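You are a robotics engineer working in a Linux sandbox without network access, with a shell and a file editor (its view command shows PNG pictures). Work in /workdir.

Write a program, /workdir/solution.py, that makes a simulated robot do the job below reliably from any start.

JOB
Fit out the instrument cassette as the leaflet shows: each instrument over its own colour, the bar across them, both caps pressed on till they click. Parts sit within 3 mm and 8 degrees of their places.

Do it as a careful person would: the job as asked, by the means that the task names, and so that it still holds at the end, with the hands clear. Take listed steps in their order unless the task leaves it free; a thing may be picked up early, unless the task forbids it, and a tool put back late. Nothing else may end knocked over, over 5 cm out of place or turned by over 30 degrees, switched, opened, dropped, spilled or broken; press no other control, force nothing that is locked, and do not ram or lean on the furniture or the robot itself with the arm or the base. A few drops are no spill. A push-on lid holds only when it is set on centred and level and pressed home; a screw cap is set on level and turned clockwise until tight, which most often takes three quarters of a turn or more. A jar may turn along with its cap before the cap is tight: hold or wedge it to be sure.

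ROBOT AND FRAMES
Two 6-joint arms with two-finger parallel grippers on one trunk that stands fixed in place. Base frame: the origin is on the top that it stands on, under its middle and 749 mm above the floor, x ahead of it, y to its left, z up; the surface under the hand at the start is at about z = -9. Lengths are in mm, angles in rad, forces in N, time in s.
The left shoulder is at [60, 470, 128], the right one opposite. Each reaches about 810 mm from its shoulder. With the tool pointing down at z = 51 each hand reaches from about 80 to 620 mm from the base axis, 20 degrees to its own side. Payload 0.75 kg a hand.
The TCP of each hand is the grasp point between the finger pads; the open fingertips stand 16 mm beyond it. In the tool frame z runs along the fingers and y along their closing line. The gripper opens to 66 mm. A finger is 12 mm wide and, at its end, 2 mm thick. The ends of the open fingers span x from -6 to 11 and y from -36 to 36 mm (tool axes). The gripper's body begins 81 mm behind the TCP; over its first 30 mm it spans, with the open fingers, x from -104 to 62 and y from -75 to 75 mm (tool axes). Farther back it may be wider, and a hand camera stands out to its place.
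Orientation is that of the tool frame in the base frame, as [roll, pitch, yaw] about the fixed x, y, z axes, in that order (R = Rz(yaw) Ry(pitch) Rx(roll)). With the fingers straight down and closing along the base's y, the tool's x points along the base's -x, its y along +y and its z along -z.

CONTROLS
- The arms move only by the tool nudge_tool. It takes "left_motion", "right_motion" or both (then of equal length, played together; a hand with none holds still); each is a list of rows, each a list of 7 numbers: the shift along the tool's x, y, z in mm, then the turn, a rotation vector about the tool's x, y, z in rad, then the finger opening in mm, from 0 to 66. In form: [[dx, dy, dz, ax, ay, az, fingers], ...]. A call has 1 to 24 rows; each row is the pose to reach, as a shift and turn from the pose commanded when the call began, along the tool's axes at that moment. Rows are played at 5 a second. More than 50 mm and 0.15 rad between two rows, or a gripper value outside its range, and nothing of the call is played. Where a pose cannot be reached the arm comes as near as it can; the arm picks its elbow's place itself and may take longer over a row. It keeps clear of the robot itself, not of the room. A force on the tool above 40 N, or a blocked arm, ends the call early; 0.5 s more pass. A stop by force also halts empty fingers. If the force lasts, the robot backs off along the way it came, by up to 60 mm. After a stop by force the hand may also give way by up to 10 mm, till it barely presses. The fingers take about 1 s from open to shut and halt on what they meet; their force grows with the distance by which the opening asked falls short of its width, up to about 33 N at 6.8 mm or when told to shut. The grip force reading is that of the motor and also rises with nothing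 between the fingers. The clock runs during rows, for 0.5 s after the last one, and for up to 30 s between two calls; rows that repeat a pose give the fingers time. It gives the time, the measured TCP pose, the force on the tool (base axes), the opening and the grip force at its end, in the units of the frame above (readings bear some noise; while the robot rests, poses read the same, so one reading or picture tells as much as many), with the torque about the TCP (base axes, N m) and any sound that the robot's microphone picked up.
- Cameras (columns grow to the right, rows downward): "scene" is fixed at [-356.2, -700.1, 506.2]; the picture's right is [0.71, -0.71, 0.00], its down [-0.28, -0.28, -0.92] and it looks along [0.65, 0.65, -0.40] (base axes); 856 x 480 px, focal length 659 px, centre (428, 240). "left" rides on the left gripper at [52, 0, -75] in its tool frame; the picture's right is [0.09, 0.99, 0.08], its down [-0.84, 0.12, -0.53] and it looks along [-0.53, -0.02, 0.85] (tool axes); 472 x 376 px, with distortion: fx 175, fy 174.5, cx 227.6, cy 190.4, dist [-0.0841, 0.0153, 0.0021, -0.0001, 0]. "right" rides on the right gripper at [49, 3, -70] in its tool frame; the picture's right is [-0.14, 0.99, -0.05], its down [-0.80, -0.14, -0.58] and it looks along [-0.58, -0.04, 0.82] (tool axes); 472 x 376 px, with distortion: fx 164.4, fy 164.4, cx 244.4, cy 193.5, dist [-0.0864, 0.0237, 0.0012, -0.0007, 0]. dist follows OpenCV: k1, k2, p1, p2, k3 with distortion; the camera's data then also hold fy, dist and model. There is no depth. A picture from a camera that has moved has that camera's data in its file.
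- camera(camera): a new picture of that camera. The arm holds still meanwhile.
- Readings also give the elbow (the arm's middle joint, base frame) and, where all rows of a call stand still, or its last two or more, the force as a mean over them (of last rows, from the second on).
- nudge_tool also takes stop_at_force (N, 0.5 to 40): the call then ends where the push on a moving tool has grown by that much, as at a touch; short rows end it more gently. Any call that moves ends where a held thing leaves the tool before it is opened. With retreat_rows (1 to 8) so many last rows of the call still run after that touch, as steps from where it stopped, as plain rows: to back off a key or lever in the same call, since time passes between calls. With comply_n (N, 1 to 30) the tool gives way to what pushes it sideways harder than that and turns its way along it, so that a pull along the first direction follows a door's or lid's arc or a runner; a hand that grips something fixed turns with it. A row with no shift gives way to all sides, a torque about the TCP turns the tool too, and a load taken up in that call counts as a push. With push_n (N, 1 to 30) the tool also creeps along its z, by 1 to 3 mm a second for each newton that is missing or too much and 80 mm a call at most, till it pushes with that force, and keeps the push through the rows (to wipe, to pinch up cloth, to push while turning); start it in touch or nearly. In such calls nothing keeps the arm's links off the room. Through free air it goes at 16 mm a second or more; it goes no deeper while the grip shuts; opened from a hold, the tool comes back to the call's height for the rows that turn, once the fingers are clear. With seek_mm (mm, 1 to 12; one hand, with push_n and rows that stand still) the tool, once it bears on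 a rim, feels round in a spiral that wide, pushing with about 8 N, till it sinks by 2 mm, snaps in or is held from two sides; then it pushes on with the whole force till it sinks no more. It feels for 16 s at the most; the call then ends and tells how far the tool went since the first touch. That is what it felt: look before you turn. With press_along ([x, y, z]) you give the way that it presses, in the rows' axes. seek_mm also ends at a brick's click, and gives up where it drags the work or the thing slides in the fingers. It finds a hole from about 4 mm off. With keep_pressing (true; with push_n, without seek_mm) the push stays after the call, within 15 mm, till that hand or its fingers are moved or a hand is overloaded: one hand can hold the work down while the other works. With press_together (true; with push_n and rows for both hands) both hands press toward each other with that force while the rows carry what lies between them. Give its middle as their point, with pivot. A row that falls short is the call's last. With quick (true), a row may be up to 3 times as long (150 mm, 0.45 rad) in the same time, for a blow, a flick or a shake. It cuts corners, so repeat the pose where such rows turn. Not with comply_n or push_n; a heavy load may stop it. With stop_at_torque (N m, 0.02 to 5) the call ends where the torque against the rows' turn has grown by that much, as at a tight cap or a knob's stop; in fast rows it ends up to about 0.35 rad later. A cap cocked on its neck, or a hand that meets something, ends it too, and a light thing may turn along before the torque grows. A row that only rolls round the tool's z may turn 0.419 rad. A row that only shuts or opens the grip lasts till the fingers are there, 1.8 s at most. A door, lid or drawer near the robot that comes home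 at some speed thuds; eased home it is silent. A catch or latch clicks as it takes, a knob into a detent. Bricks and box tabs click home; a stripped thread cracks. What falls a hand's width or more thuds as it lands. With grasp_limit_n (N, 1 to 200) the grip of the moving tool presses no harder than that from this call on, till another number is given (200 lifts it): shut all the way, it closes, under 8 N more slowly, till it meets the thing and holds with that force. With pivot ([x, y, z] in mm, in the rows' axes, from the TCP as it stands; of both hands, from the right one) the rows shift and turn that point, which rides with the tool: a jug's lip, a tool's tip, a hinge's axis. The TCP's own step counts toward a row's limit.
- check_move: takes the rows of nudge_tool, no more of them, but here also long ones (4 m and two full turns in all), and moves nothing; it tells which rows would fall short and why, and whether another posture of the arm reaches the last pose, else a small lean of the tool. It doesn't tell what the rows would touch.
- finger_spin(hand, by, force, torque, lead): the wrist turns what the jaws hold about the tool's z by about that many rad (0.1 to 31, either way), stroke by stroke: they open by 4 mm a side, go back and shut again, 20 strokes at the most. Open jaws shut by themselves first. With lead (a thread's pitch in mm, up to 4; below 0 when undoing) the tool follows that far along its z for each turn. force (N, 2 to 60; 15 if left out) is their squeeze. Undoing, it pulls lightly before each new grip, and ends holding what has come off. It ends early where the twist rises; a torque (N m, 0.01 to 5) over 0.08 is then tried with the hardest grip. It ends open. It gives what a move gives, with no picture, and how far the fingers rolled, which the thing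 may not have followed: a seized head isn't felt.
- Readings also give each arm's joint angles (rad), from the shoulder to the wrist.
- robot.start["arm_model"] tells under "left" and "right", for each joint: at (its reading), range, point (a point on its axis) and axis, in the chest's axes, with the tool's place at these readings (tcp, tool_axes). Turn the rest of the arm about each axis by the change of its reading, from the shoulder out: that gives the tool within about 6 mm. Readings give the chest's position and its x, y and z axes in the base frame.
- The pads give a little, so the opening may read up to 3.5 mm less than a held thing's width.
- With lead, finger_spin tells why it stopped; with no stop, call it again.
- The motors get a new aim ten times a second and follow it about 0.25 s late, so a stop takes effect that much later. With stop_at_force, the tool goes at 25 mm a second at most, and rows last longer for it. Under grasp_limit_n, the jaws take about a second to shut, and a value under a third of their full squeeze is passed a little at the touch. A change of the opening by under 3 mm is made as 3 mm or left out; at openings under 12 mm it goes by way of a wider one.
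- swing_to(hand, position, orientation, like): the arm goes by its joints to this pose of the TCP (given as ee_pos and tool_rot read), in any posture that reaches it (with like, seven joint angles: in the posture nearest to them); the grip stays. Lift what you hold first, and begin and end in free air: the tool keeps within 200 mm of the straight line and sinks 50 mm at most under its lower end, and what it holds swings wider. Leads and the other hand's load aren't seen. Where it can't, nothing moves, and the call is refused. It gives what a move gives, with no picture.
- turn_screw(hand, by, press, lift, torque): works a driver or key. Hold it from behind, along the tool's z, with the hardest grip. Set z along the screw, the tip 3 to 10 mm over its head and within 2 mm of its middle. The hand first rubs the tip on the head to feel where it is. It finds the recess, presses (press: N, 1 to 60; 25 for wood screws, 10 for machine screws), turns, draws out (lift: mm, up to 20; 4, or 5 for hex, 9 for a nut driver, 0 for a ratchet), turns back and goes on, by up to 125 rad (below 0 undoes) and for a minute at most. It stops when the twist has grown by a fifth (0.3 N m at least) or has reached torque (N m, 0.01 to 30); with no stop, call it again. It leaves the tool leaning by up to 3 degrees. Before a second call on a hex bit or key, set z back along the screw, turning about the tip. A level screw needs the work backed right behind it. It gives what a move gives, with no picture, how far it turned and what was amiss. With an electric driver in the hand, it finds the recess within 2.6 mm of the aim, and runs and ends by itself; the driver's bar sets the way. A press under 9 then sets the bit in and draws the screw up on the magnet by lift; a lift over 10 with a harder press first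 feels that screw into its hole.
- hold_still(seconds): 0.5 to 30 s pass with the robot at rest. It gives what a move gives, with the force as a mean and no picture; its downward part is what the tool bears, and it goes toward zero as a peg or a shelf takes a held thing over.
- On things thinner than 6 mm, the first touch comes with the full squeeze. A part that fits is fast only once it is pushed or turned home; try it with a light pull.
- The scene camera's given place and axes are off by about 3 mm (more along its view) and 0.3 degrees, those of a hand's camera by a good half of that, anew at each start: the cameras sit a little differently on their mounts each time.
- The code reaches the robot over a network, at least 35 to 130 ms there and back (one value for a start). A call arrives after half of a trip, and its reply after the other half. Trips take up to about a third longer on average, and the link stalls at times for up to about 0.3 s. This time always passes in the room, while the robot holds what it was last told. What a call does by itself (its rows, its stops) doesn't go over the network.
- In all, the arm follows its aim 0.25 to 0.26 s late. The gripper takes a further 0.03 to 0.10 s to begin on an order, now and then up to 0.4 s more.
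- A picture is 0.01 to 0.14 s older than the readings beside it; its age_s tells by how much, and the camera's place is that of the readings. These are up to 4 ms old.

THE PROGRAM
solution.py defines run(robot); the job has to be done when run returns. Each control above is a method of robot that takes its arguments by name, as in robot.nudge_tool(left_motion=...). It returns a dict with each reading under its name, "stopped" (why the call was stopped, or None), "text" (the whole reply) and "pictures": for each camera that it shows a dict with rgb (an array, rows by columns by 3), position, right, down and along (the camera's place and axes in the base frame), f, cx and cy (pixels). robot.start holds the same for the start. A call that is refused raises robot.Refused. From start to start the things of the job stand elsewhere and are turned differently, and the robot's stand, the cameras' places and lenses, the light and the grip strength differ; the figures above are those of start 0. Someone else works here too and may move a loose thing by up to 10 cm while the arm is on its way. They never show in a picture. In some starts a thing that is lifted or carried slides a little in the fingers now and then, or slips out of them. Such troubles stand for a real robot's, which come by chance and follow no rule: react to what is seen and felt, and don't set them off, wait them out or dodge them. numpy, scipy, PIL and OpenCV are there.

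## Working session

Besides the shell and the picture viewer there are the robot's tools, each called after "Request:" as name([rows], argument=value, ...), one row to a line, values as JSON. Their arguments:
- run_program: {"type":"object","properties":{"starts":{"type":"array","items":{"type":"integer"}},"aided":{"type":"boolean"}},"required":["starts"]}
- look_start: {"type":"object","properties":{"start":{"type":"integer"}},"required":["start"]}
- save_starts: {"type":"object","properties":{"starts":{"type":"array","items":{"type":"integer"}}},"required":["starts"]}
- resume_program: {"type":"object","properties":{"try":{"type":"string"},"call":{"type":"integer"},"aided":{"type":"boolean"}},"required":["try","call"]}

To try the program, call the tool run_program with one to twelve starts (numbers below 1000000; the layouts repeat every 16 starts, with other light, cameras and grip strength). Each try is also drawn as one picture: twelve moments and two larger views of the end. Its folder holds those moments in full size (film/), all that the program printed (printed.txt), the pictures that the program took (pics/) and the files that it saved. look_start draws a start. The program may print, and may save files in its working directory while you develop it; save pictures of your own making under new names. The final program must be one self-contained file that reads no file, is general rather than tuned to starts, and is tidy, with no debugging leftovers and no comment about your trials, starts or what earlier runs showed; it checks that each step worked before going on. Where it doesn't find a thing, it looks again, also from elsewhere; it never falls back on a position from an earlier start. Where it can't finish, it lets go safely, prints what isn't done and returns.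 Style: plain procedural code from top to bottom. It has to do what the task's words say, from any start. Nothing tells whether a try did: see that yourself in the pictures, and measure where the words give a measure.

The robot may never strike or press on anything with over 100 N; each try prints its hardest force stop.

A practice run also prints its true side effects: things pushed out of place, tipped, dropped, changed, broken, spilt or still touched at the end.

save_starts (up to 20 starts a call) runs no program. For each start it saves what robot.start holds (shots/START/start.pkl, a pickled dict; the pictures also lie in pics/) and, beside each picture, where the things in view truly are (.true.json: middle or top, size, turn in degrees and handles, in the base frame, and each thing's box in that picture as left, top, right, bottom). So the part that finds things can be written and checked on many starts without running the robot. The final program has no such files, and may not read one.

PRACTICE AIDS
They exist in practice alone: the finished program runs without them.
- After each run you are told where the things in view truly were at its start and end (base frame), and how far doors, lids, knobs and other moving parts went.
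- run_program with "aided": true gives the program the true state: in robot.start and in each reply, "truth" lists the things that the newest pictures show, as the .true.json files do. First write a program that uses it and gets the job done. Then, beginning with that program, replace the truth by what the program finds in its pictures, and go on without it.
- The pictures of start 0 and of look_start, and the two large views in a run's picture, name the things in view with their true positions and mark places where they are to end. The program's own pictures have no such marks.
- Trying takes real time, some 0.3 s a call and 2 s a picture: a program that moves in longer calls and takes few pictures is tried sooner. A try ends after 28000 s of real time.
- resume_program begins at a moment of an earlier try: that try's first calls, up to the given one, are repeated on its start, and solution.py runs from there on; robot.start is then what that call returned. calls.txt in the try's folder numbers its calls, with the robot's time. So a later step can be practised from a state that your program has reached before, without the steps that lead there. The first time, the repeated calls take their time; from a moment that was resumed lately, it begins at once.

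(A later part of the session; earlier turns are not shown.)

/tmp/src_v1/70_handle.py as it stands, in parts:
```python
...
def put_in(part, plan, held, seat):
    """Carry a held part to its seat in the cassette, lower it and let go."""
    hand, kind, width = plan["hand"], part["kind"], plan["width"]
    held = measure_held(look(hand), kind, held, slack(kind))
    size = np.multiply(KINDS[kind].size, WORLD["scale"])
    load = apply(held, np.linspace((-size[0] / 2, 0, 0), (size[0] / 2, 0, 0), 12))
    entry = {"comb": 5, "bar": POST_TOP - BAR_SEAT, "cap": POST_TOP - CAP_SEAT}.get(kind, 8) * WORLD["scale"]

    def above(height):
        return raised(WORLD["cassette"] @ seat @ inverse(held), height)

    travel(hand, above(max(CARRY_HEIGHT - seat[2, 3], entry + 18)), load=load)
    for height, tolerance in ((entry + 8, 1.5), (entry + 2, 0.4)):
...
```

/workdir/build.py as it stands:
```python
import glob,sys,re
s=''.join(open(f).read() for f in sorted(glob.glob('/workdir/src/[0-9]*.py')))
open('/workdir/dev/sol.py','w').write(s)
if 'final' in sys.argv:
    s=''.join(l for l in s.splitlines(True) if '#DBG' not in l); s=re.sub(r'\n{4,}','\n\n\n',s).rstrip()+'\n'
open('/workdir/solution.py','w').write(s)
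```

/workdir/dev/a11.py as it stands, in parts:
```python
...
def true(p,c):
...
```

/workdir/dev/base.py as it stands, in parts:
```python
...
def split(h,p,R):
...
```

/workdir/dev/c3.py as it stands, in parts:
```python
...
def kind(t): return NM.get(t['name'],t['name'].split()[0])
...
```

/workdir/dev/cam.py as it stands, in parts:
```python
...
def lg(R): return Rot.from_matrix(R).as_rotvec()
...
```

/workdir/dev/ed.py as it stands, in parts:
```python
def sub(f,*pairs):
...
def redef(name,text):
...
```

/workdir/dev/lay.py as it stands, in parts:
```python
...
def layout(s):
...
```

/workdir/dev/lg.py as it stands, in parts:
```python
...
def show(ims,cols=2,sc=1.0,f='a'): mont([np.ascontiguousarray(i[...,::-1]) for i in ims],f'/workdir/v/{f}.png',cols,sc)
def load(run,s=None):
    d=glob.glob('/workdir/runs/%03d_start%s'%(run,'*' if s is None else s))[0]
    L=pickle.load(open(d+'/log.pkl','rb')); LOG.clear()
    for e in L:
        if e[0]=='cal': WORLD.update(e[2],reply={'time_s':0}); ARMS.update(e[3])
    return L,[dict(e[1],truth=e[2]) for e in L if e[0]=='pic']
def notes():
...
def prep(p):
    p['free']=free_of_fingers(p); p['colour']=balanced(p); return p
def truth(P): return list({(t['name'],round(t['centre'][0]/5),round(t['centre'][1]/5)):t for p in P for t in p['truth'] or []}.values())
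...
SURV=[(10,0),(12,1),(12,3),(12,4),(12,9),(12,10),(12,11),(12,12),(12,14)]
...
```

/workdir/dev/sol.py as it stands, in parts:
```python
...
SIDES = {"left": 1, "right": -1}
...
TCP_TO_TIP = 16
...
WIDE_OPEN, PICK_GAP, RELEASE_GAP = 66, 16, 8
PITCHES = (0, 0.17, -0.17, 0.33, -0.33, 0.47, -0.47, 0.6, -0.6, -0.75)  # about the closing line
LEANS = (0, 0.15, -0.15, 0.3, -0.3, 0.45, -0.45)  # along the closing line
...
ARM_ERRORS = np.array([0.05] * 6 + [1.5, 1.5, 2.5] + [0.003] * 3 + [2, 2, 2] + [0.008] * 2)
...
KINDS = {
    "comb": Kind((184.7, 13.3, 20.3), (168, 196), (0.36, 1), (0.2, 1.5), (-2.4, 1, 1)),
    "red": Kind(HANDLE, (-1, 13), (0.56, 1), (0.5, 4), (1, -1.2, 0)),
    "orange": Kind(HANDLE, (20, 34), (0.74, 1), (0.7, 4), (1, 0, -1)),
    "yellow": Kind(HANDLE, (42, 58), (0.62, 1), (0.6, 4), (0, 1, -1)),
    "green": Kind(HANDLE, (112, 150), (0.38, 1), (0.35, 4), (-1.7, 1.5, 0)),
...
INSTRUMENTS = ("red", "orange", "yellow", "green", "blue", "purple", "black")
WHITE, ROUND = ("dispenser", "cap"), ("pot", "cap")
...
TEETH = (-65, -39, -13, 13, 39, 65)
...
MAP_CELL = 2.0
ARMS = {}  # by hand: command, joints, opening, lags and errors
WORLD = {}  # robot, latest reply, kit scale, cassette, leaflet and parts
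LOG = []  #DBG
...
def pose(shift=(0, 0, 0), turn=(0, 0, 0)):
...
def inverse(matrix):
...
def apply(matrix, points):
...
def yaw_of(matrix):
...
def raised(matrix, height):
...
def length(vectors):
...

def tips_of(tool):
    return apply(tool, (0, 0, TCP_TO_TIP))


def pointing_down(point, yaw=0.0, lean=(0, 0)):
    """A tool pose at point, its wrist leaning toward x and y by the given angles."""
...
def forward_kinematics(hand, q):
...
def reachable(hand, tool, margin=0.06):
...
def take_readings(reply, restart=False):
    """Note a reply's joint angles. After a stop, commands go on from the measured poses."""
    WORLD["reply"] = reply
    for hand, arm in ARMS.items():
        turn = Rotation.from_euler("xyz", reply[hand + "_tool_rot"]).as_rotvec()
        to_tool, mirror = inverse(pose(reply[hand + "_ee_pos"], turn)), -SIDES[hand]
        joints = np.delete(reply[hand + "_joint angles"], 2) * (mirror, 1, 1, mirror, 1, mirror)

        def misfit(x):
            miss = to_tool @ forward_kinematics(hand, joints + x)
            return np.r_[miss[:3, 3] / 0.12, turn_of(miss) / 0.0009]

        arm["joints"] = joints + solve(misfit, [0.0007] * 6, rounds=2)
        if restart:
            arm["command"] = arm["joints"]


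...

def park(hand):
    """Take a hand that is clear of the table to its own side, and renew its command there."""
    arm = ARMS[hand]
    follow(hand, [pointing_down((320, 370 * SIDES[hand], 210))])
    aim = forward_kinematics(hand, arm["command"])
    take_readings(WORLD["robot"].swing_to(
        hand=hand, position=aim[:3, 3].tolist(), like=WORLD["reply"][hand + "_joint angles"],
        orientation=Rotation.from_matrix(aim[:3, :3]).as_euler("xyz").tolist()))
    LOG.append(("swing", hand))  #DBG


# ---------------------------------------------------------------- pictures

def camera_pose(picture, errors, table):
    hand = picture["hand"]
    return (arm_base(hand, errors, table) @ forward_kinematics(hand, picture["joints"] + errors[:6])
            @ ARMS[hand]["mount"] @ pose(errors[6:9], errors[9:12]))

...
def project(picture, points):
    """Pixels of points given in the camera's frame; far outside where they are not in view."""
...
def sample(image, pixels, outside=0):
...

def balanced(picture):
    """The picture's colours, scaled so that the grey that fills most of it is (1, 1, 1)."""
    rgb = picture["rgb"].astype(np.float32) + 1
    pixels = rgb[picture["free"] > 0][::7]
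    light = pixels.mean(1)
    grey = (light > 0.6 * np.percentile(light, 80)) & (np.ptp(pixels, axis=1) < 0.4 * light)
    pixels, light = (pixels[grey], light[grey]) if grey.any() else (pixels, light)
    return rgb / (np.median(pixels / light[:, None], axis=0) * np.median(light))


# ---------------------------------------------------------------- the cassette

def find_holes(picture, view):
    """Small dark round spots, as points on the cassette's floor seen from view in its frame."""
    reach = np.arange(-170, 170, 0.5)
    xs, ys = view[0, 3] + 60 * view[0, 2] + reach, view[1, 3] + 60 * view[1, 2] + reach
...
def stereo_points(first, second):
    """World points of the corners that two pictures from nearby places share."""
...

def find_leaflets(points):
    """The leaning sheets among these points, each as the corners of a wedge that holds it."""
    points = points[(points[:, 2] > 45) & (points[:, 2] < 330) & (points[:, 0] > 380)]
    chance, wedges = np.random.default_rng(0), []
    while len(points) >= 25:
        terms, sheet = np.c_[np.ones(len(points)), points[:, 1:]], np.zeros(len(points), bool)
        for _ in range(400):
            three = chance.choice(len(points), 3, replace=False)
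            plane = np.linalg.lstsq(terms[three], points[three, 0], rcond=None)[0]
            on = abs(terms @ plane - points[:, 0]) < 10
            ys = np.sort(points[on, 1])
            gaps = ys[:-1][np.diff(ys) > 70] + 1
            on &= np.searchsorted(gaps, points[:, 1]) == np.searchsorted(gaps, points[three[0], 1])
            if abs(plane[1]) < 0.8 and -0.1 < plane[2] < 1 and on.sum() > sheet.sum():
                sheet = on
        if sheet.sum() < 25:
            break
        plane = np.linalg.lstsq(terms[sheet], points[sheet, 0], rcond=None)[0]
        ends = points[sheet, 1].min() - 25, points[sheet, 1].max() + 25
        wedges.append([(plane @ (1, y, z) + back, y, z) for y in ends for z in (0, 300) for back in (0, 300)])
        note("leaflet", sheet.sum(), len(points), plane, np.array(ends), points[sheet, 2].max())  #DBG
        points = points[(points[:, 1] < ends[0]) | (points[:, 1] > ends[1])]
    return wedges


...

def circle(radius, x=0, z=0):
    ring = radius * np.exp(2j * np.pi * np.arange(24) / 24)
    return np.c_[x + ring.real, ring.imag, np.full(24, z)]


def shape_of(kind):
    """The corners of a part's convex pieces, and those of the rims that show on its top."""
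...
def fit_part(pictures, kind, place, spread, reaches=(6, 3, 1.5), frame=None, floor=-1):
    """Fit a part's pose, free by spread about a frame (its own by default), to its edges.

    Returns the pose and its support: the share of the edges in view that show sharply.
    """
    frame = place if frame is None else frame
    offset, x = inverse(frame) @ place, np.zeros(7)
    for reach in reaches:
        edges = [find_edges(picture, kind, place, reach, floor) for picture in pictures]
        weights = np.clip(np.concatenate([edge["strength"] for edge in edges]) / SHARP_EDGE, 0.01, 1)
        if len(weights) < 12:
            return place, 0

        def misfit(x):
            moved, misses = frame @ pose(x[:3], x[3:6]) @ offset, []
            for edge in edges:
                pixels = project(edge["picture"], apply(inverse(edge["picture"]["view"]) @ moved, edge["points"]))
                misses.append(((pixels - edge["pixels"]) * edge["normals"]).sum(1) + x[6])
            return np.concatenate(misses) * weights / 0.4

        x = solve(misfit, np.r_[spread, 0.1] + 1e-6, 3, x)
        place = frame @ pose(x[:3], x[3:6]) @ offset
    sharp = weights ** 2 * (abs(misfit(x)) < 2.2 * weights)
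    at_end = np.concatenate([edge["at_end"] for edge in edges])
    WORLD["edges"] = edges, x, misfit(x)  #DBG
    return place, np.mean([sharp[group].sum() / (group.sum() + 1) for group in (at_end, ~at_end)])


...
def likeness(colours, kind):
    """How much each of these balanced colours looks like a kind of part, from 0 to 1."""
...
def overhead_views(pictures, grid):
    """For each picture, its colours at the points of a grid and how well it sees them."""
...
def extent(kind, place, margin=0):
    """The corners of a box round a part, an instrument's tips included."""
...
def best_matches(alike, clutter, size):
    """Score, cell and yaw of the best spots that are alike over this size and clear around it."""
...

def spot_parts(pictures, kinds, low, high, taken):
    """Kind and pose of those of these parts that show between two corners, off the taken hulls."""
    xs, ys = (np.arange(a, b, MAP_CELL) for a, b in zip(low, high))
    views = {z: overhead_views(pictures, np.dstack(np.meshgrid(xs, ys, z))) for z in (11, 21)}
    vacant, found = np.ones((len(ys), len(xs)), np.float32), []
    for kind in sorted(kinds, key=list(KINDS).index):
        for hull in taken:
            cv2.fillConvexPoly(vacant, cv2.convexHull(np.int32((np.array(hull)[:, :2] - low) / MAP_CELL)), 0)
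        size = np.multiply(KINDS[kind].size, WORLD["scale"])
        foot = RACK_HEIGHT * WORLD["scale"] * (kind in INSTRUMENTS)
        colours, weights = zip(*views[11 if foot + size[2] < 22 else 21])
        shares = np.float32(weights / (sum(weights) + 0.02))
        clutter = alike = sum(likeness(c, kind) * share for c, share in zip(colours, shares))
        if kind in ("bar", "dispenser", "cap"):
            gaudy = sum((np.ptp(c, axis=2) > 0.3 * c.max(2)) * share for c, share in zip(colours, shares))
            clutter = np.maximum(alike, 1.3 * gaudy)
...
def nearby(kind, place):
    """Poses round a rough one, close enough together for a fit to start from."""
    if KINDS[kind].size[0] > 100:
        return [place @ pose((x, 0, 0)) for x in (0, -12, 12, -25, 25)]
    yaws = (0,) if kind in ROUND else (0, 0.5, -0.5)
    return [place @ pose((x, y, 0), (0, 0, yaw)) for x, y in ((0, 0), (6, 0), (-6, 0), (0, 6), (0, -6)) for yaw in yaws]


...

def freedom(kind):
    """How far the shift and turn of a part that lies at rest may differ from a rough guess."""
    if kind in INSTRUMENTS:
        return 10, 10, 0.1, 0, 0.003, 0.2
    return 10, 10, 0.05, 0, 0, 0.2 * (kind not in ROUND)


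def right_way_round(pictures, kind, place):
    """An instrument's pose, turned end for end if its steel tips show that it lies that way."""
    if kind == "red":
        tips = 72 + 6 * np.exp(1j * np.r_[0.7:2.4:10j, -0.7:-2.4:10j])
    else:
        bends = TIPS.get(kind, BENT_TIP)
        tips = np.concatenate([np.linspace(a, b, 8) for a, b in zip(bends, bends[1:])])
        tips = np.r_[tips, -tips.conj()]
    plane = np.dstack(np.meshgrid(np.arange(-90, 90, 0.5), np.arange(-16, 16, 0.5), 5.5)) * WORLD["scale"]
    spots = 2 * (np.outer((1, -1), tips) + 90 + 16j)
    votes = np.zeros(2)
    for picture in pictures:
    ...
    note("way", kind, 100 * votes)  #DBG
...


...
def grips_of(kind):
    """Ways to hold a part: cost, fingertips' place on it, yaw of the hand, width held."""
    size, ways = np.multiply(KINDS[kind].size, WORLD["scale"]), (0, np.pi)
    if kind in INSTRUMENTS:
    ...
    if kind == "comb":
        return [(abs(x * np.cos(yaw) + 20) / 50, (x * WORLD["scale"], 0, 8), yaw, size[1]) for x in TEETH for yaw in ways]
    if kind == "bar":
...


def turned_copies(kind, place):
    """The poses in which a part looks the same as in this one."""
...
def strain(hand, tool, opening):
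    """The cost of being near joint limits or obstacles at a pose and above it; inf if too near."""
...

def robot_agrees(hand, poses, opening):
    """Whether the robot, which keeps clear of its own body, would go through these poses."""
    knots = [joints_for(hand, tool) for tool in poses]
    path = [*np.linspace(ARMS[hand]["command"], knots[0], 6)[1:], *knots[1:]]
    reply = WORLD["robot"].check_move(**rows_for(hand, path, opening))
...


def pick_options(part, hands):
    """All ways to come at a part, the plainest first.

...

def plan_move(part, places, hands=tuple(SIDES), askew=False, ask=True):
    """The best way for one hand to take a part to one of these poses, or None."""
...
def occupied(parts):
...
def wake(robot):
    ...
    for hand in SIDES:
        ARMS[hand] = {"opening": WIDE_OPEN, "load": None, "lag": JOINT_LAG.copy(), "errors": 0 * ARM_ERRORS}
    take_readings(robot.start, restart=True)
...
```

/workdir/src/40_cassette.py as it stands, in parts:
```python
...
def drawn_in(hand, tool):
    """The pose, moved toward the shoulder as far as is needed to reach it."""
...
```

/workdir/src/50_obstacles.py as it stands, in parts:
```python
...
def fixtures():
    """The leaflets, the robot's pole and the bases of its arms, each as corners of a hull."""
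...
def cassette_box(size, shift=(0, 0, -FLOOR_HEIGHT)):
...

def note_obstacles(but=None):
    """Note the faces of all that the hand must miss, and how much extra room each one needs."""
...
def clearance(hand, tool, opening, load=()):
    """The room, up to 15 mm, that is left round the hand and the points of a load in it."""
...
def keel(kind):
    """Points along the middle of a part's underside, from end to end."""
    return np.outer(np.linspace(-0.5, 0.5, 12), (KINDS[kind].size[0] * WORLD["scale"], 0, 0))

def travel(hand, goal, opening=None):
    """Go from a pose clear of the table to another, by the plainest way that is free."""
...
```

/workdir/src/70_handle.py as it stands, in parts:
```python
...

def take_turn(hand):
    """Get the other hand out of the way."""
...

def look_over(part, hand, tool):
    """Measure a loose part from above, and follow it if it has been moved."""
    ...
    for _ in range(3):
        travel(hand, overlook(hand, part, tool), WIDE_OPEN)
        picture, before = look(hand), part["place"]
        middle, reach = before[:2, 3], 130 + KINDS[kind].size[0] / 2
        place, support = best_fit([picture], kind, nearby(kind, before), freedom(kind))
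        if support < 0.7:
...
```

View /workdir/v/a.png

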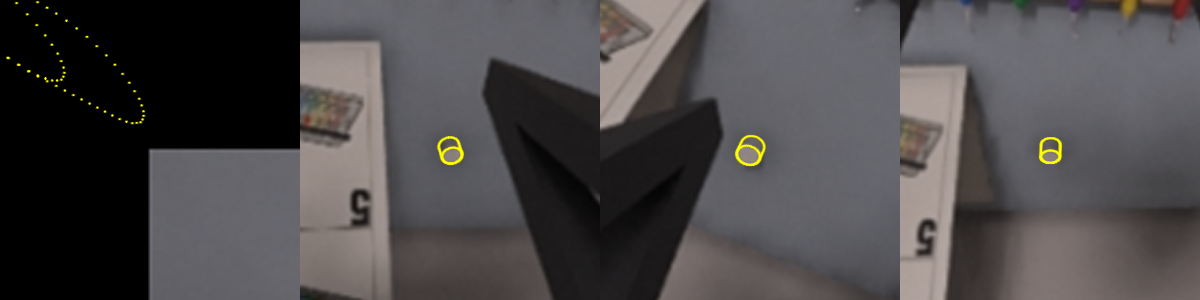

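```bash
cd /workdir/dev && grep leaflet ../runs/019_start8/notes.txt; cat > f3.py <<'E'
from lg import *
for r,s in ((19,8),(19,1)):
  L,P=load(r,s); o={'left':[],'right':[]}
  for i in list(range(22,36))+list(range(36,len(P),13)):
    p=prep(P[i]); X=np.dstack(np.meshgrid(np.arange(100,470,6.),np.arange(-500,560,6.),0)); px=project(p,apply(inverse(p['view']),X))
    ok=(sample(p['free'],px)>.9)&(length(X[...,:2]-p['view'][:2,3])<1.2*p['view'][2,3])&(abs(apply(inverse(WORLD['cassette']),X)[...,:2])>(160,105)).any(-1)
    c=sample(p['rgb'],px)[ok].astype(float)
    if len(c)>100: l=c.mean(1); m=np.median(c/l[:,None],0); o[p['hand']].append('%d:%d %.2f/%.2f'%(i,np.median(l),m[0],m[2]))
  for h in o: print(s,h,' | '.join(o[h]))
E
python3 f3.py
```

```text
98 leaflet 360 457 [506.43  -0.04   0.59] [-151.44  319.42] 264.28
98 leaflet 78 82 [512.4    0.02   0.54] [-817.34 -520.18] 229.26
8 left 22:110 0.98/1.04 | 23:115 0.98/1.04 | 24:127 0.98/1.04 | 25:113 0.98/1.04 | 26:89 0.98/1.04 | 27:91 0.98/1.04 | 28:109 0.98/1.04 | 36:124 0.97/1.05 | 49:107 0.98/1.04 | 62:125 0.98/1.04 | 88:94 0.98/1.04 | 101:137 0.97/1.05 | 127:61 1.13/0.86 | 140:100 0.98/1.04 | 166:70 1.34/0.70 | 205:104 0.99/1.03
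8 right 29:130 0.99/1.01 | 30:150 0.99/1.01 | 31:141 0.99/1.01 | 32:141 0.99/1.01 | 33:136 0.99/1.01 | 34:136 0.99/1.01 | 35:138 0.99/1.01 | 75:138 0.99/1.01 | 114:137 0.99/1.01 | 179:135 0.99/1.01 | 192:147 0.99/1.01
1 left 22:89 0.86/1.09 | 23:87 0.86/1.09 | 24:107 0.85/1.10 | 25:97 0.86/1.09 | 26:94 0.86/1.09 | 27:93 0.86/1.09 | 28:78 0.86/1.09 | 36:110 0.85/1.10 | 62:63 1.17/0.73 | 75:80 0.86/1.09 | 101:77 0.91/1.03 | 140:122 0.86/1.09
1 right 29:110 1.00/0.98 | 30:122 1.00/0.98 | 31:104 1.00/0.98 | 32:124 1.01/0.97 | 33:114 1.01/0.97 | 34:112 1.01/0.97 | 35:110 1.00/0.98 | 114:118 nan/nan | 127:115 nan/nan/workdir/dev/f3.py:8: RuntimeWarning: invalid value encountered in divide
  if len(c)>100: l=c.mean(1); m=np.median(c/l[:,None],0); o[p['hand']].append('%d:%d %.2f/%.2f'%(i,np.median(l),m[0],m[2]))
```

```bash
cd /workdir && cat > /tmp/e.py <<'E'
import sys; sys.path.insert(0,'/workdir/dev')
from ed import *
redef('balanced','''
def balanced(picture):
    """The picture's colours, scaled so that the table, as this camera has seen it, is (1, 1, 1)."""
    rgb, arm = picture["rgb"].astype(np.float32) + 1, ARMS[picture["hand"]]
    light = rgb.mean(2)
    tints = rgb / light[..., None]
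    table = apply(inverse(picture["view"]), np.dstack(np.meshgrid(range(100, 470, 15), range(-450, 550, 15), 0)))
    pixels = project(picture, table)
    seen = (sample(picture["free"], pixels) > 0.9) & (length(table) < 2 * picture["view"][2, 3])
    arm["tints"] = np.vstack([arm["tints"], sample(tints, pixels)[seen]])[:20000]
    tint = np.median(arm["tints"], axis=0)
    lit = (picture["free"] > 0) & (light > 0.6 * np.percentile(light[picture["free"] > 0], 80))
    bare = lit & (length(tints - tint) < 0.08)
    return rgb / np.float32(tint * np.median(light[bare if bare.any() else lit]))
''')
sub('80','"errors": 0 * ARM_ERRORS}','"errors": 0 * ARM_ERRORS,\n                      "tints": np.ones((1, 3))}')
s=open('/workdir/dev/lg.py').read()
s=s.replace("""    return L,[dict(e[1],truth=e[2]) for e in L if e[0]=='pic']""","""    P=[dict(e[1],truth=e[2]) for e in L if e[0]=='pic']
    for a in ARMS.values(): a['tints']=np.ones((1,3))
    if r_prime and len(P)>35: [prep(dict(P[i])) for i in (23,24,25,30,31,32)]
    return L,P""").replace("def load(run,s=None):","def load(run,s=None,r_prime=True):")
open('/workdir/dev/lg.py','w').write(s)
E
python3 /tmp/e.py; python3 build.py; cd dev; cat > c3b.py <<'E'
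from lg import *
import lay
from c3 import kind
R=SURV+[(19,2),(19,5),(19,7),(19,8),(14,6)]
for r,s in R[int(sys.argv[1])::2]:
    L,P=load(r,s); P=P[:36] if r>12 else P; T=truth(P)+lay.layout(s); S=[prep(p) for p in P[-14:]]
    w=[e for e in L if e[0]=='leaf']; w=w[0][2] if w else [[(x,y,0) for x in(520,800) for y in (-250,170)]] if r<13 else find_leaflets(np.vstack([stereo_points(P[18],P[19]),stereo_points(P[20],P[21])]))
    t0=time.time(); WORLD['leaflets']=list(w)
    F=spot_parts(S,list(KINDS)+['comb','cap'],(10,-560),(720,720),occupied([]))
    N=[e[2].replace('bur ','').split()[1:] for e in LOG if e[0]=='note' and e[2][:4]=='spot']
    print(s,len(F),'err',max([round(min([length(p[:2,3]-t['centre'][:2]) for t in T if kind(t)==k] or [-1])) for k,p in F]),' | '.join(n[0][:3]+' '+' '.join(a[1:4] if i==0 else a[1:] for i,a in enumerate(n[1:]) if float(a[:4])>.3 or i==0) for j,n in enumerate(N) if j not in (0,13) and (float(n[1][:4])<.75 or len(n)>2 and float(n[2][:4])>.3)))
E
(python3 c3b.py 0 > /tmp/a.txt 2>&1 & python3 c3b.py 1 > /tmp/b.txt 2>&1; wait); cat /tmp/a.txt /tmp/b.txt | head -30
```

```text
0 15 err 2 bar .86 .36@578,547 .33@663,-438 | dis .85 .38@371,-541
3 15 err 2 bar .88 .41@460,84 | bla .84 .32@416,666 .32@443,666
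9 15 err 10 ora .93 .37@355,228 | bar .59 .39@381,159 .31@690,-471 | bla .81 .38@355,-493 .36@424,151 | dis .89 .59@503,-299 .34@508,358 | cap .80 .43@149,-555
11 15 err 2 hol .81 .44@622,-220 | bar .71 .35@538,625 .34@162,-464 | bla .89 .38@481,124 .36@398,424 | pot .63 | cap .74
14 15 err 5 bar .66 .49@369,-560 .42@424,257 | bla .89 .36@391,-549 .35@417,250 | dis .76 .61@510,-265 | cap .69 .35@533,-262
5 15 err 10 bar .73 .41@284,-537 | bla .82 .43@357,-536 .38@239,-527 | pot .75 .61@593,-152 | dis .81 .38@289,-545 .35@194,-537 | cap .81 .49@343,-553 .40@314,-553
8 15 err 9 ora .92 .42@383,424 | bar .76 .47@452,67 .36@171,-469 | bla .86 .35@144,-242 .34@451,67 | dis .86 .33@588,358
1 15 err 7 bar .54 | bla .85 .41@174,512 .37@383,-556 | cap .67
4 15 err 3 bla .84 .40@142,-51 .32@459,-26 | cap .78 .40@523,-513 .33@520,-563
10 15 err 2 hol .66 .57@42,-128 .38@42,-128 | bar .81 .45@463,53 .36@166,465 | bla .66 .40@456,88 .33@167,70 | dis .86 .37@404,252 | cap .78 .40@449,-572
12 15 err 7 bar .66 .33@167,468 | bla .86 .35@176,479 .33@318,221 | pot .73 | dis .69 | cap .78 .40@67,-330
2 15 err 5 red .96 .38@417,-566 | bar .76 .55@365,-541 .31@395,139 | bla .75 .37@434,-529 .35@315,-539 | dis .86 .40@478,-547 .39@383,-543 | cap .86 .53@416,-548 .50@471,-541
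7 15 err 8 bla .79 .44@440,-548 .35@333,-555 | pot .84 .44@489,-97 | dis .62 | cap .65
6 15 err 6 hol .82 .52@161,12 | bar .81 .47@449,96 .31@163,-461 | bla .51 .39@457,669 .31@171,-486
```

```bash
cd /workdir && cp -r src /tmp/src_019 && cat > /tmp/e.py <<'E'
import sys; sys.path.insert(0,'/workdir/dev')
from ed import *
# motion
redef('park','')
sub('20','''    WORLD["reply"] = reply
''','''    WORLD["reply"] = reply
    WORLD["clicks"] += "snap" in str(reply.get("heard"))
''')
open('/workdir/src/50_obstacles.py','a').write('''def park(hand):
    """Take a hand that is clear of the table to its own side, and renew its command there."""
    travel(hand, pointing_down((320, 370 * SIDES[hand], 210)), WIDE_OPEN)
    aim = forward_kinematics(hand, ARMS[hand]["command"])
    take_readings(WORLD["robot"].swing_to(
        hand=hand, position=aim[:3, 3].tolist(), like=WORLD["reply"][hand + "_joint angles"],
        orientation=Rotation.from_matrix(aim[:3, :3]).as_euler("xyz").tolist()))


def take_turn(hand):
    """Get the other hand out of the way."""
    if WORLD["working"] != hand:
        park(WORLD["working"])
    WORLD["working"] = hand


''')
s=open('/workdir/src/70_handle.py').read(); a=s.index('def take_turn'); b=s.index('def look_over'); open('/workdir/src/70_handle.py','w').write(s[:a]+s[b:])
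sub('10','''def tips_of''','''def levelled(matrix):
    return pose(matrix[:3, 3], (0, 0, yaw_of(matrix)))


def upright(matrix):
    return matrix[2, 2] > 0.9


def tips_of''')
sub('55','free by spread about a frame (its own by default)','free by spread about a frame (a level one by default)','frame = place if frame is None else frame','frame = levelled(place) if frame is None else frame',
'''def circle(''','''def size_of(kind):
    return np.multiply(KINDS[kind].size, WORLD["scale"])


def middle_of(kind, place):
    return apply(place, size_of(kind) * (0, 0, 0.5))


def circle(''')
sub('60','''def spot_parts(pictures, kinds, low, high, taken):
    """Kind and pose of those of these parts that show between two corners, off the taken hulls."""
    xs, ys = (np.arange(a, b, MAP_CELL) for a, b in zip(low, high))
''','''def spot_parts(pictures, kinds, taken, least=0.45):
    """Kind and pose of those of these parts that show well enough on the table, off the taken hulls."""
    xs, ys = np.arange(10, 720, MAP_CELL), np.arange(-560, 720, MAP_CELL)
''','[:, :2] - low)','[:, :2] - (xs[0], ys[0]))','size = np.multiply(KINDS[kind].size, WORLD["scale"])','size = size_of(kind)',
'freedom(kind))','freedom(kind, place))','def freedom(kind):','def freedom(kind, place):','0.2 * (kind not in ROUND)','0.2 * (kind not in ROUND or abs(place[2, 2]) < 0.9)',
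'''    return [place @ pose((x, y, 0), (0, 0, yaw)) for x, y in ((0, 0), (6, 0), (-6, 0), (0, 6), (0, -6)) for yaw in yaws]''',
'''    return [pose(place[:3, 3] + (x, y, 0), (0, 0, yaw)) @ pose(-place[:3, 3]) @ place
            for x, y in ((0, 0), (6, 0), (-6, 0), (0, 6), (0, -6)) for yaw in yaws]''',
'''        tips = 72 + 6 * np.exp(1j * np.r_[0.7:2.4:10j, -0.7:-2.4:10j])
''','''        tips = np.r_[72 + 6 * np.exp(1j * np.r_[0.7:2.4:10j, -0.7:-2.4:10j]), -77:-68:6j]
''',
'''def right_way_round''','''def how_it_lies(pictures, kind, middle):
    """Pose and support of a part that lies near a point, on any face and on top of anything."""
    size, grid = size_of(kind), np.arange(-150, 150, MAP_CELL)
    slim = size[0] > 100
    faces = [(0, 0, 0)] + [(np.pi / 2 * i, 0, 0) for i in (1, 2, 3)][:0 if kind in INSTRUMENTS else 1 if kind == "bar" else 3]
    faces += [(0, np.pi / 2 * i, 0) for i in (1, 3) if kind == "bur holder"]
    best = pose(middle), 0
    for z in (7, 17, 27, 37):
        views = overhead_views(pictures, np.dstack(np.meshgrid(middle[0] + grid, middle[1] + grid, z)))
        alike = np.float32(sum(likeness(c, kind) * (w > 0) for c, w in views) / (sum(w > 0 for _, w in views) + 0.01))
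        within = np.hypot(*np.meshgrid(grid, grid)) < 25 + 0.6 * size[0]
        for _, cell, yaw in best_matches(alike * within, alike, size)[:1]:
            for face, other in itertools.product(faces, (0, 1, -1, 2)[:3 if slim else 4]):
                frame = pose((*middle[:2] + grid[cell], z), (0, 0, yaw + other * np.pi / 4 * (not slim)))
                guess = frame @ pose((15 * other * slim, 0, 0), face) @ pose(size * (0, 0, -0.5))
                spread = (8, 8, 5, 0.05 * (kind not in INSTRUMENTS), 0.1 if slim else 0.05, freedom(kind, guess)[5])
                fit = fit_part(pictures, kind, guess, spread, (9, 6, 3, 1.5), frame)
                WORLD.setdefault("tried", []).append((fit, face, z))  #DBG
                best = max(best, fit, key=lambda fit: fit[1])
    return best


def right_way_round''')
# planning
sub('65','size, ways = np.multiply(KINDS[kind].size, WORLD["scale"]), (0, np.pi)','size, ways = size_of(kind), (0, np.pi)',
'[(abs(x * np.cos(yaw) + 20) / 50,','[(abs(x * np.cos(yaw) + 2) / 10 - 1.1,')
redef('overlook','''
def overlook(hand, part, tool, shift=(0, 0, 0)):
    """A free pose, as like this one of the tool as may be, from which its camera takes in a part."""
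    middle, size = middle_of(part["kind"], part["place"]), size_of(part["kind"])[0]
    aims = [pose(middle - tool[:3, 3]) @ tool]
    aims += [pointing_down(middle, yaw_of(tool) + np.pi + turn, (lean, 0))
             for turn in (0, 0.7, -0.7, 1.5, -1.5, 3.1) for lean in (0, -0.35)]
    best = None, -np.inf
    for (rank, aim), share in itertools.product(enumerate(aims), (1, 0.6, 0.2)):
        wanted = aim @ pose(np.multiply(shift, share) + (0.25 * size - 20, 0, -90 - 0.3 * size))
        stand = drawn_in(hand, wanted)
        merit = min(clearance(hand, stand, WIDE_OPEN), 10) - length(stand[:3, 3] - wanted[:3, 3]) / 20
        best = max(best, (stand, merit + 4 * share - 0.5 * rank + 100 * reachable(hand, stand)), key=lambda b: b[1])
        if best[1] > 113.5 - 0.5 * rank:
            break
    return best[0]
''')
redef('pick_options','''
def upright_options(part):
    """Ways to come at an upright part: cost, the tool's pose on it before and after gripping, width, gap.

    A part that is not a rod tips to follow fingers that lean sideways.
    """
    rod = part["kind"] in INSTRUMENTS
    for (cost, spot, yaw, width), pitch, lean in itertools.product(grips_of(part["kind"]), PITCHES, LEANS):
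        tips = pointing_down(np.add(spot, (0, 0, 5 * abs(pitch))), yaw)
        back, pivot = pose(turn=(0, pitch, 0)) @ pose((0, 0, -TCP_TO_TIP)), 8 * rod
        leaning = (raised(tips, 0.4 * width * abs(lean) * (not rod))
                   @ pose((0, 0, -pivot), (lean, 0, 0)) @ pose((0, 0, pivot)) @ back)
        cost += 5 * pitch ** 2 + 1.5 * max(0, -pitch) + (5 * abs(lean) if rod else 9 * abs(lean) ** 0.5)
        yield {"cost": cost, "approach": leaning, "grip": leaning if rod else tips @ back,
               "width": width, "gap": PICK_GAP, "rest": pose()}


def righting_options(part):
    """Ways to take up a part that has fallen over and rest it on an edge, from where it tips toward upright.

    The hand leans one way to grip and the other way to let go. A long part that cannot be
    gripped lengthwise is rolled over sideways.
    """
    kind, size, place = part["kind"], size_of(part["kind"]), part["place"]
    corners = np.vstack(shape_of(kind)[0])
    by_tooth = kind == "comb" and place[2, 2] > -0.6
    spots = [np.multiply((x, 0, 16.5), WORLD["scale"]) for x in TEETH[1:5]] if by_tooth else [size * (0, 0, 0.5)]
    for spot, quarter in itertools.product(spots, range(4)):
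        base = pointing_down(spot, quarter * np.pi / 2)
        if size[0] > 100 and not by_tooth:
            tips = inverse(place) @ pointing_down(apply(place, spot) + (0, 0, 3), yaw_of(place) + np.pi * (quarter // 2))
            swings = [(tips, (0.7 * (-1) ** quarter, 0, 0), 0)]
        elif abs((place @ base)[2, 1]) < 0.4 and (quarter % 2 or not by_tooth):
            plumb = np.arctan2(-(place @ base)[2, 0], -(place @ base)[2, 2])
            swings = [(base @ pose(turn=(0, plumb - np.sign(plumb) * lean, 0)),
                       (0, np.sign(plumb) * min(1.25 - lean, abs(plumb) - lean), 0), 3 * abs(lean - 0.6))
                      for lean in (0.45, 0.6, 0.75)]
        else:
            continue
        for tips, turn, cost in swings:
            grip = tips @ pose((0, 0, 3 - TCP_TO_TIP))
            rest = pointing_down((0, 0, 0)) @ pose(turn=turn) @ inverse(grip)
            rest = pose(turn=(0, 0, -yaw_of(rest))) @ pose(-middle_of(kind, rest)) @ rest
            width = 13 * WORLD["scale"] if by_tooth else np.ptp(apply(inverse(grip), corners)[:, 1])
            yield {"cost": cost + abs(spot[0]) / 10, "approach": grip, "grip": grip, "width": width,
                   "gap": 7 if by_tooth else PICK_GAP, "rest": raised(rest, -apply(rest, corners)[:, 2].min())}
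''')
redef('plan_move','''
def plan_move(part, places, hands):
    """The best way for one of these hands to take a part to one of these poses, or None."""
    best, targets = {"cost": np.inf}, [copy for place in places for copy in turned_copies(part["kind"], place)]
    options = upright_options(part) if upright(part["place"]) else righting_options(part)
    for option, hand in itertools.product(sorted(options, key=lambda option: option["cost"]), hands):
        if option["cost"] > best["cost"] - 0.3:
            break
        pick, opening = part["place"] @ option["approach"], option["width"] + option["gap"]
        cost = option["cost"] + strain(hand, pick, opening)
        if cost >= best["cost"] - 0.05:
            continue
        costs = [cost + strain(hand, target @ option["rest"] @ option["grip"], option["width"] + RELEASE_GAP)
                 for target in targets]
        if min(costs) < best["cost"] - 0.05 and robot_agrees(hand, [raised(pick, 60), pick], opening):
            best = dict(option, part=part, hand=hand, cost=min(costs), target=targets[np.argmin(costs)] @ option["rest"])
    return best if "hand" in best else None


def free_places(part, near):
    """A few poses on the bare table with room all round the part, as near to a point as there are."""
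    hulls = [ConvexHull(np.array(hull)[:, :2]) for hull in occupied(but=part) + WORLD["rails"]]
    spots, places = itertools.product(range(160, 450, 20), range(-320, 401, 20)), []
    for spot in sorted(spots, key=lambda spot: length(np.subtract(spot, near))):
        if len(places) < 12 and all(length(place[:2, 3] - spot) > 70 for place in places):
            for yaw in np.arange(4) * np.pi / 4 if size_of(part["kind"])[0] > 30 else (0, np.pi / 4):
                line = apply(pose((*spot, 0), (0, 0, yaw)), keel(part["kind"]))[:, :2]
                if all((line @ hull.equations[:, :2].T + hull.equations[:, 2]).max(1).min() > 42 for hull in hulls):
                    places.append(pose((*spot, 0), (0, 0, yaw)))
    return places


def plan_step(part, seat, hands=tuple(SIDES)):
    """A move that takes a part into a seat or else to a handier place on the table, or None."""
    note_obstacles(but=part)
    target = WORLD["cassette"] @ seat
    plan = upright(part["place"]) and plan_move(part, [target], hands)
    if plan:
        return dict(plan, seat=inverse(WORLD["cassette"]) @ plan["target"])
    plan = plan_move(part, free_places(part, target[:2, 3] - (170, 0)), hands)
    return plan and dict(plan, seat=None, cost=plan["cost"] + 30)
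''')
sub('65','''def robot_agrees(hand, poses, opening):
    """Whether the robot, which keeps clear of its own body, would go through these poses."""
''','''def robot_agrees(hand, poses, opening):
    """Whether the robot, which keeps clear of its own body, would go through these poses."""
    if "robot" not in WORLD: return True  #DBG
''')
redef('occupied','')
sub('50','''def note_obstacles''','''def occupied(but=None):
    """The hulls of the fixtures, the cassette and the known parts."""
    parts = [extent(part["kind"], part["place"], 3) for part in WORLD["parts"] if part is not but]
    return fixtures() + [cassette_box((296, 186, 23))] + parts


def note_obstacles''','''(KINDS[kind].size[0] * WORLD["scale"], 0, 0))''','''size_of(kind) * (1, 0, 0))''')
E
python3 /tmp/e.py; python3 - <<'E'
import json,glob,collections
C=collections.Counter()
for f in glob.glob('/workdir/shots/*/pics/*.true.json'):
    for t in json.load(open(f))['things']: C[(t['name'],round(t.get('tilt',0)))]+=1
print(len(glob.glob('/workdir/shots/*')),[k for k in C if k[1]], sorted({k[0] for k in C}))
E
grep -n refused runs/019_start1/notes.txt | cut -c1-200 | head -8; sed -n '/==== cap/,$p' runs/019_start1/notes.txt | grep -E "plan|====" | head
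```

```text
20 [('red mirror', 2)] ['bar cap', 'black excavator', 'blue plugger', 'bur holder', 'cassette leaflet', 'dappen pot', 'green scaler', 'hold-down bar', 'instrument cassette', 'instrument comb', 'instrument rest', 'model incisor', 'model molar', 'model premolar', 'orange probe', 'pellet dispenser', 'purple burnisher', 'red mirror', 'yellow explorer']
286:597 refused left hand would fall short: row 5, 6 (row 5: the arm would meet the robot's body; short by 52.0 mm and 0.157 rad; no cle
287:597 refused left hand would fall short: row 5, 6 (row 5: the arm would meet the robot's body; short by 54.0 mm and 0.489 rad; no cle
288:597 refused left hand would fall short: row 5, 6 (row 5: the arm would meet the robot's body; short by 56.0 mm and 0.524 rad; no cle
310:643 refused left hand would fall short: row 5, 6 (row 5: the arm would meet the robot's body; short by 59.0 mm and 0.489 rad; no cle
311:643 refused left hand would fall short: row 4, 5, 6 (row 4: the arm would meet the robot's body; short by 26.0 mm and 0.122 rad; no 
312:643 refused left hand would fall short: row 4, 5, 6 (row 4: the arm would meet the robot's body; short by 28.0 mm and 0.14 rad; no c
597 ==== cap
609 plan left 0.83 [-4.49 -2.59 19.79] [ 0.28  0.16 -0.95] [0.82 0.47 0.32]
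643 ==== cap
```

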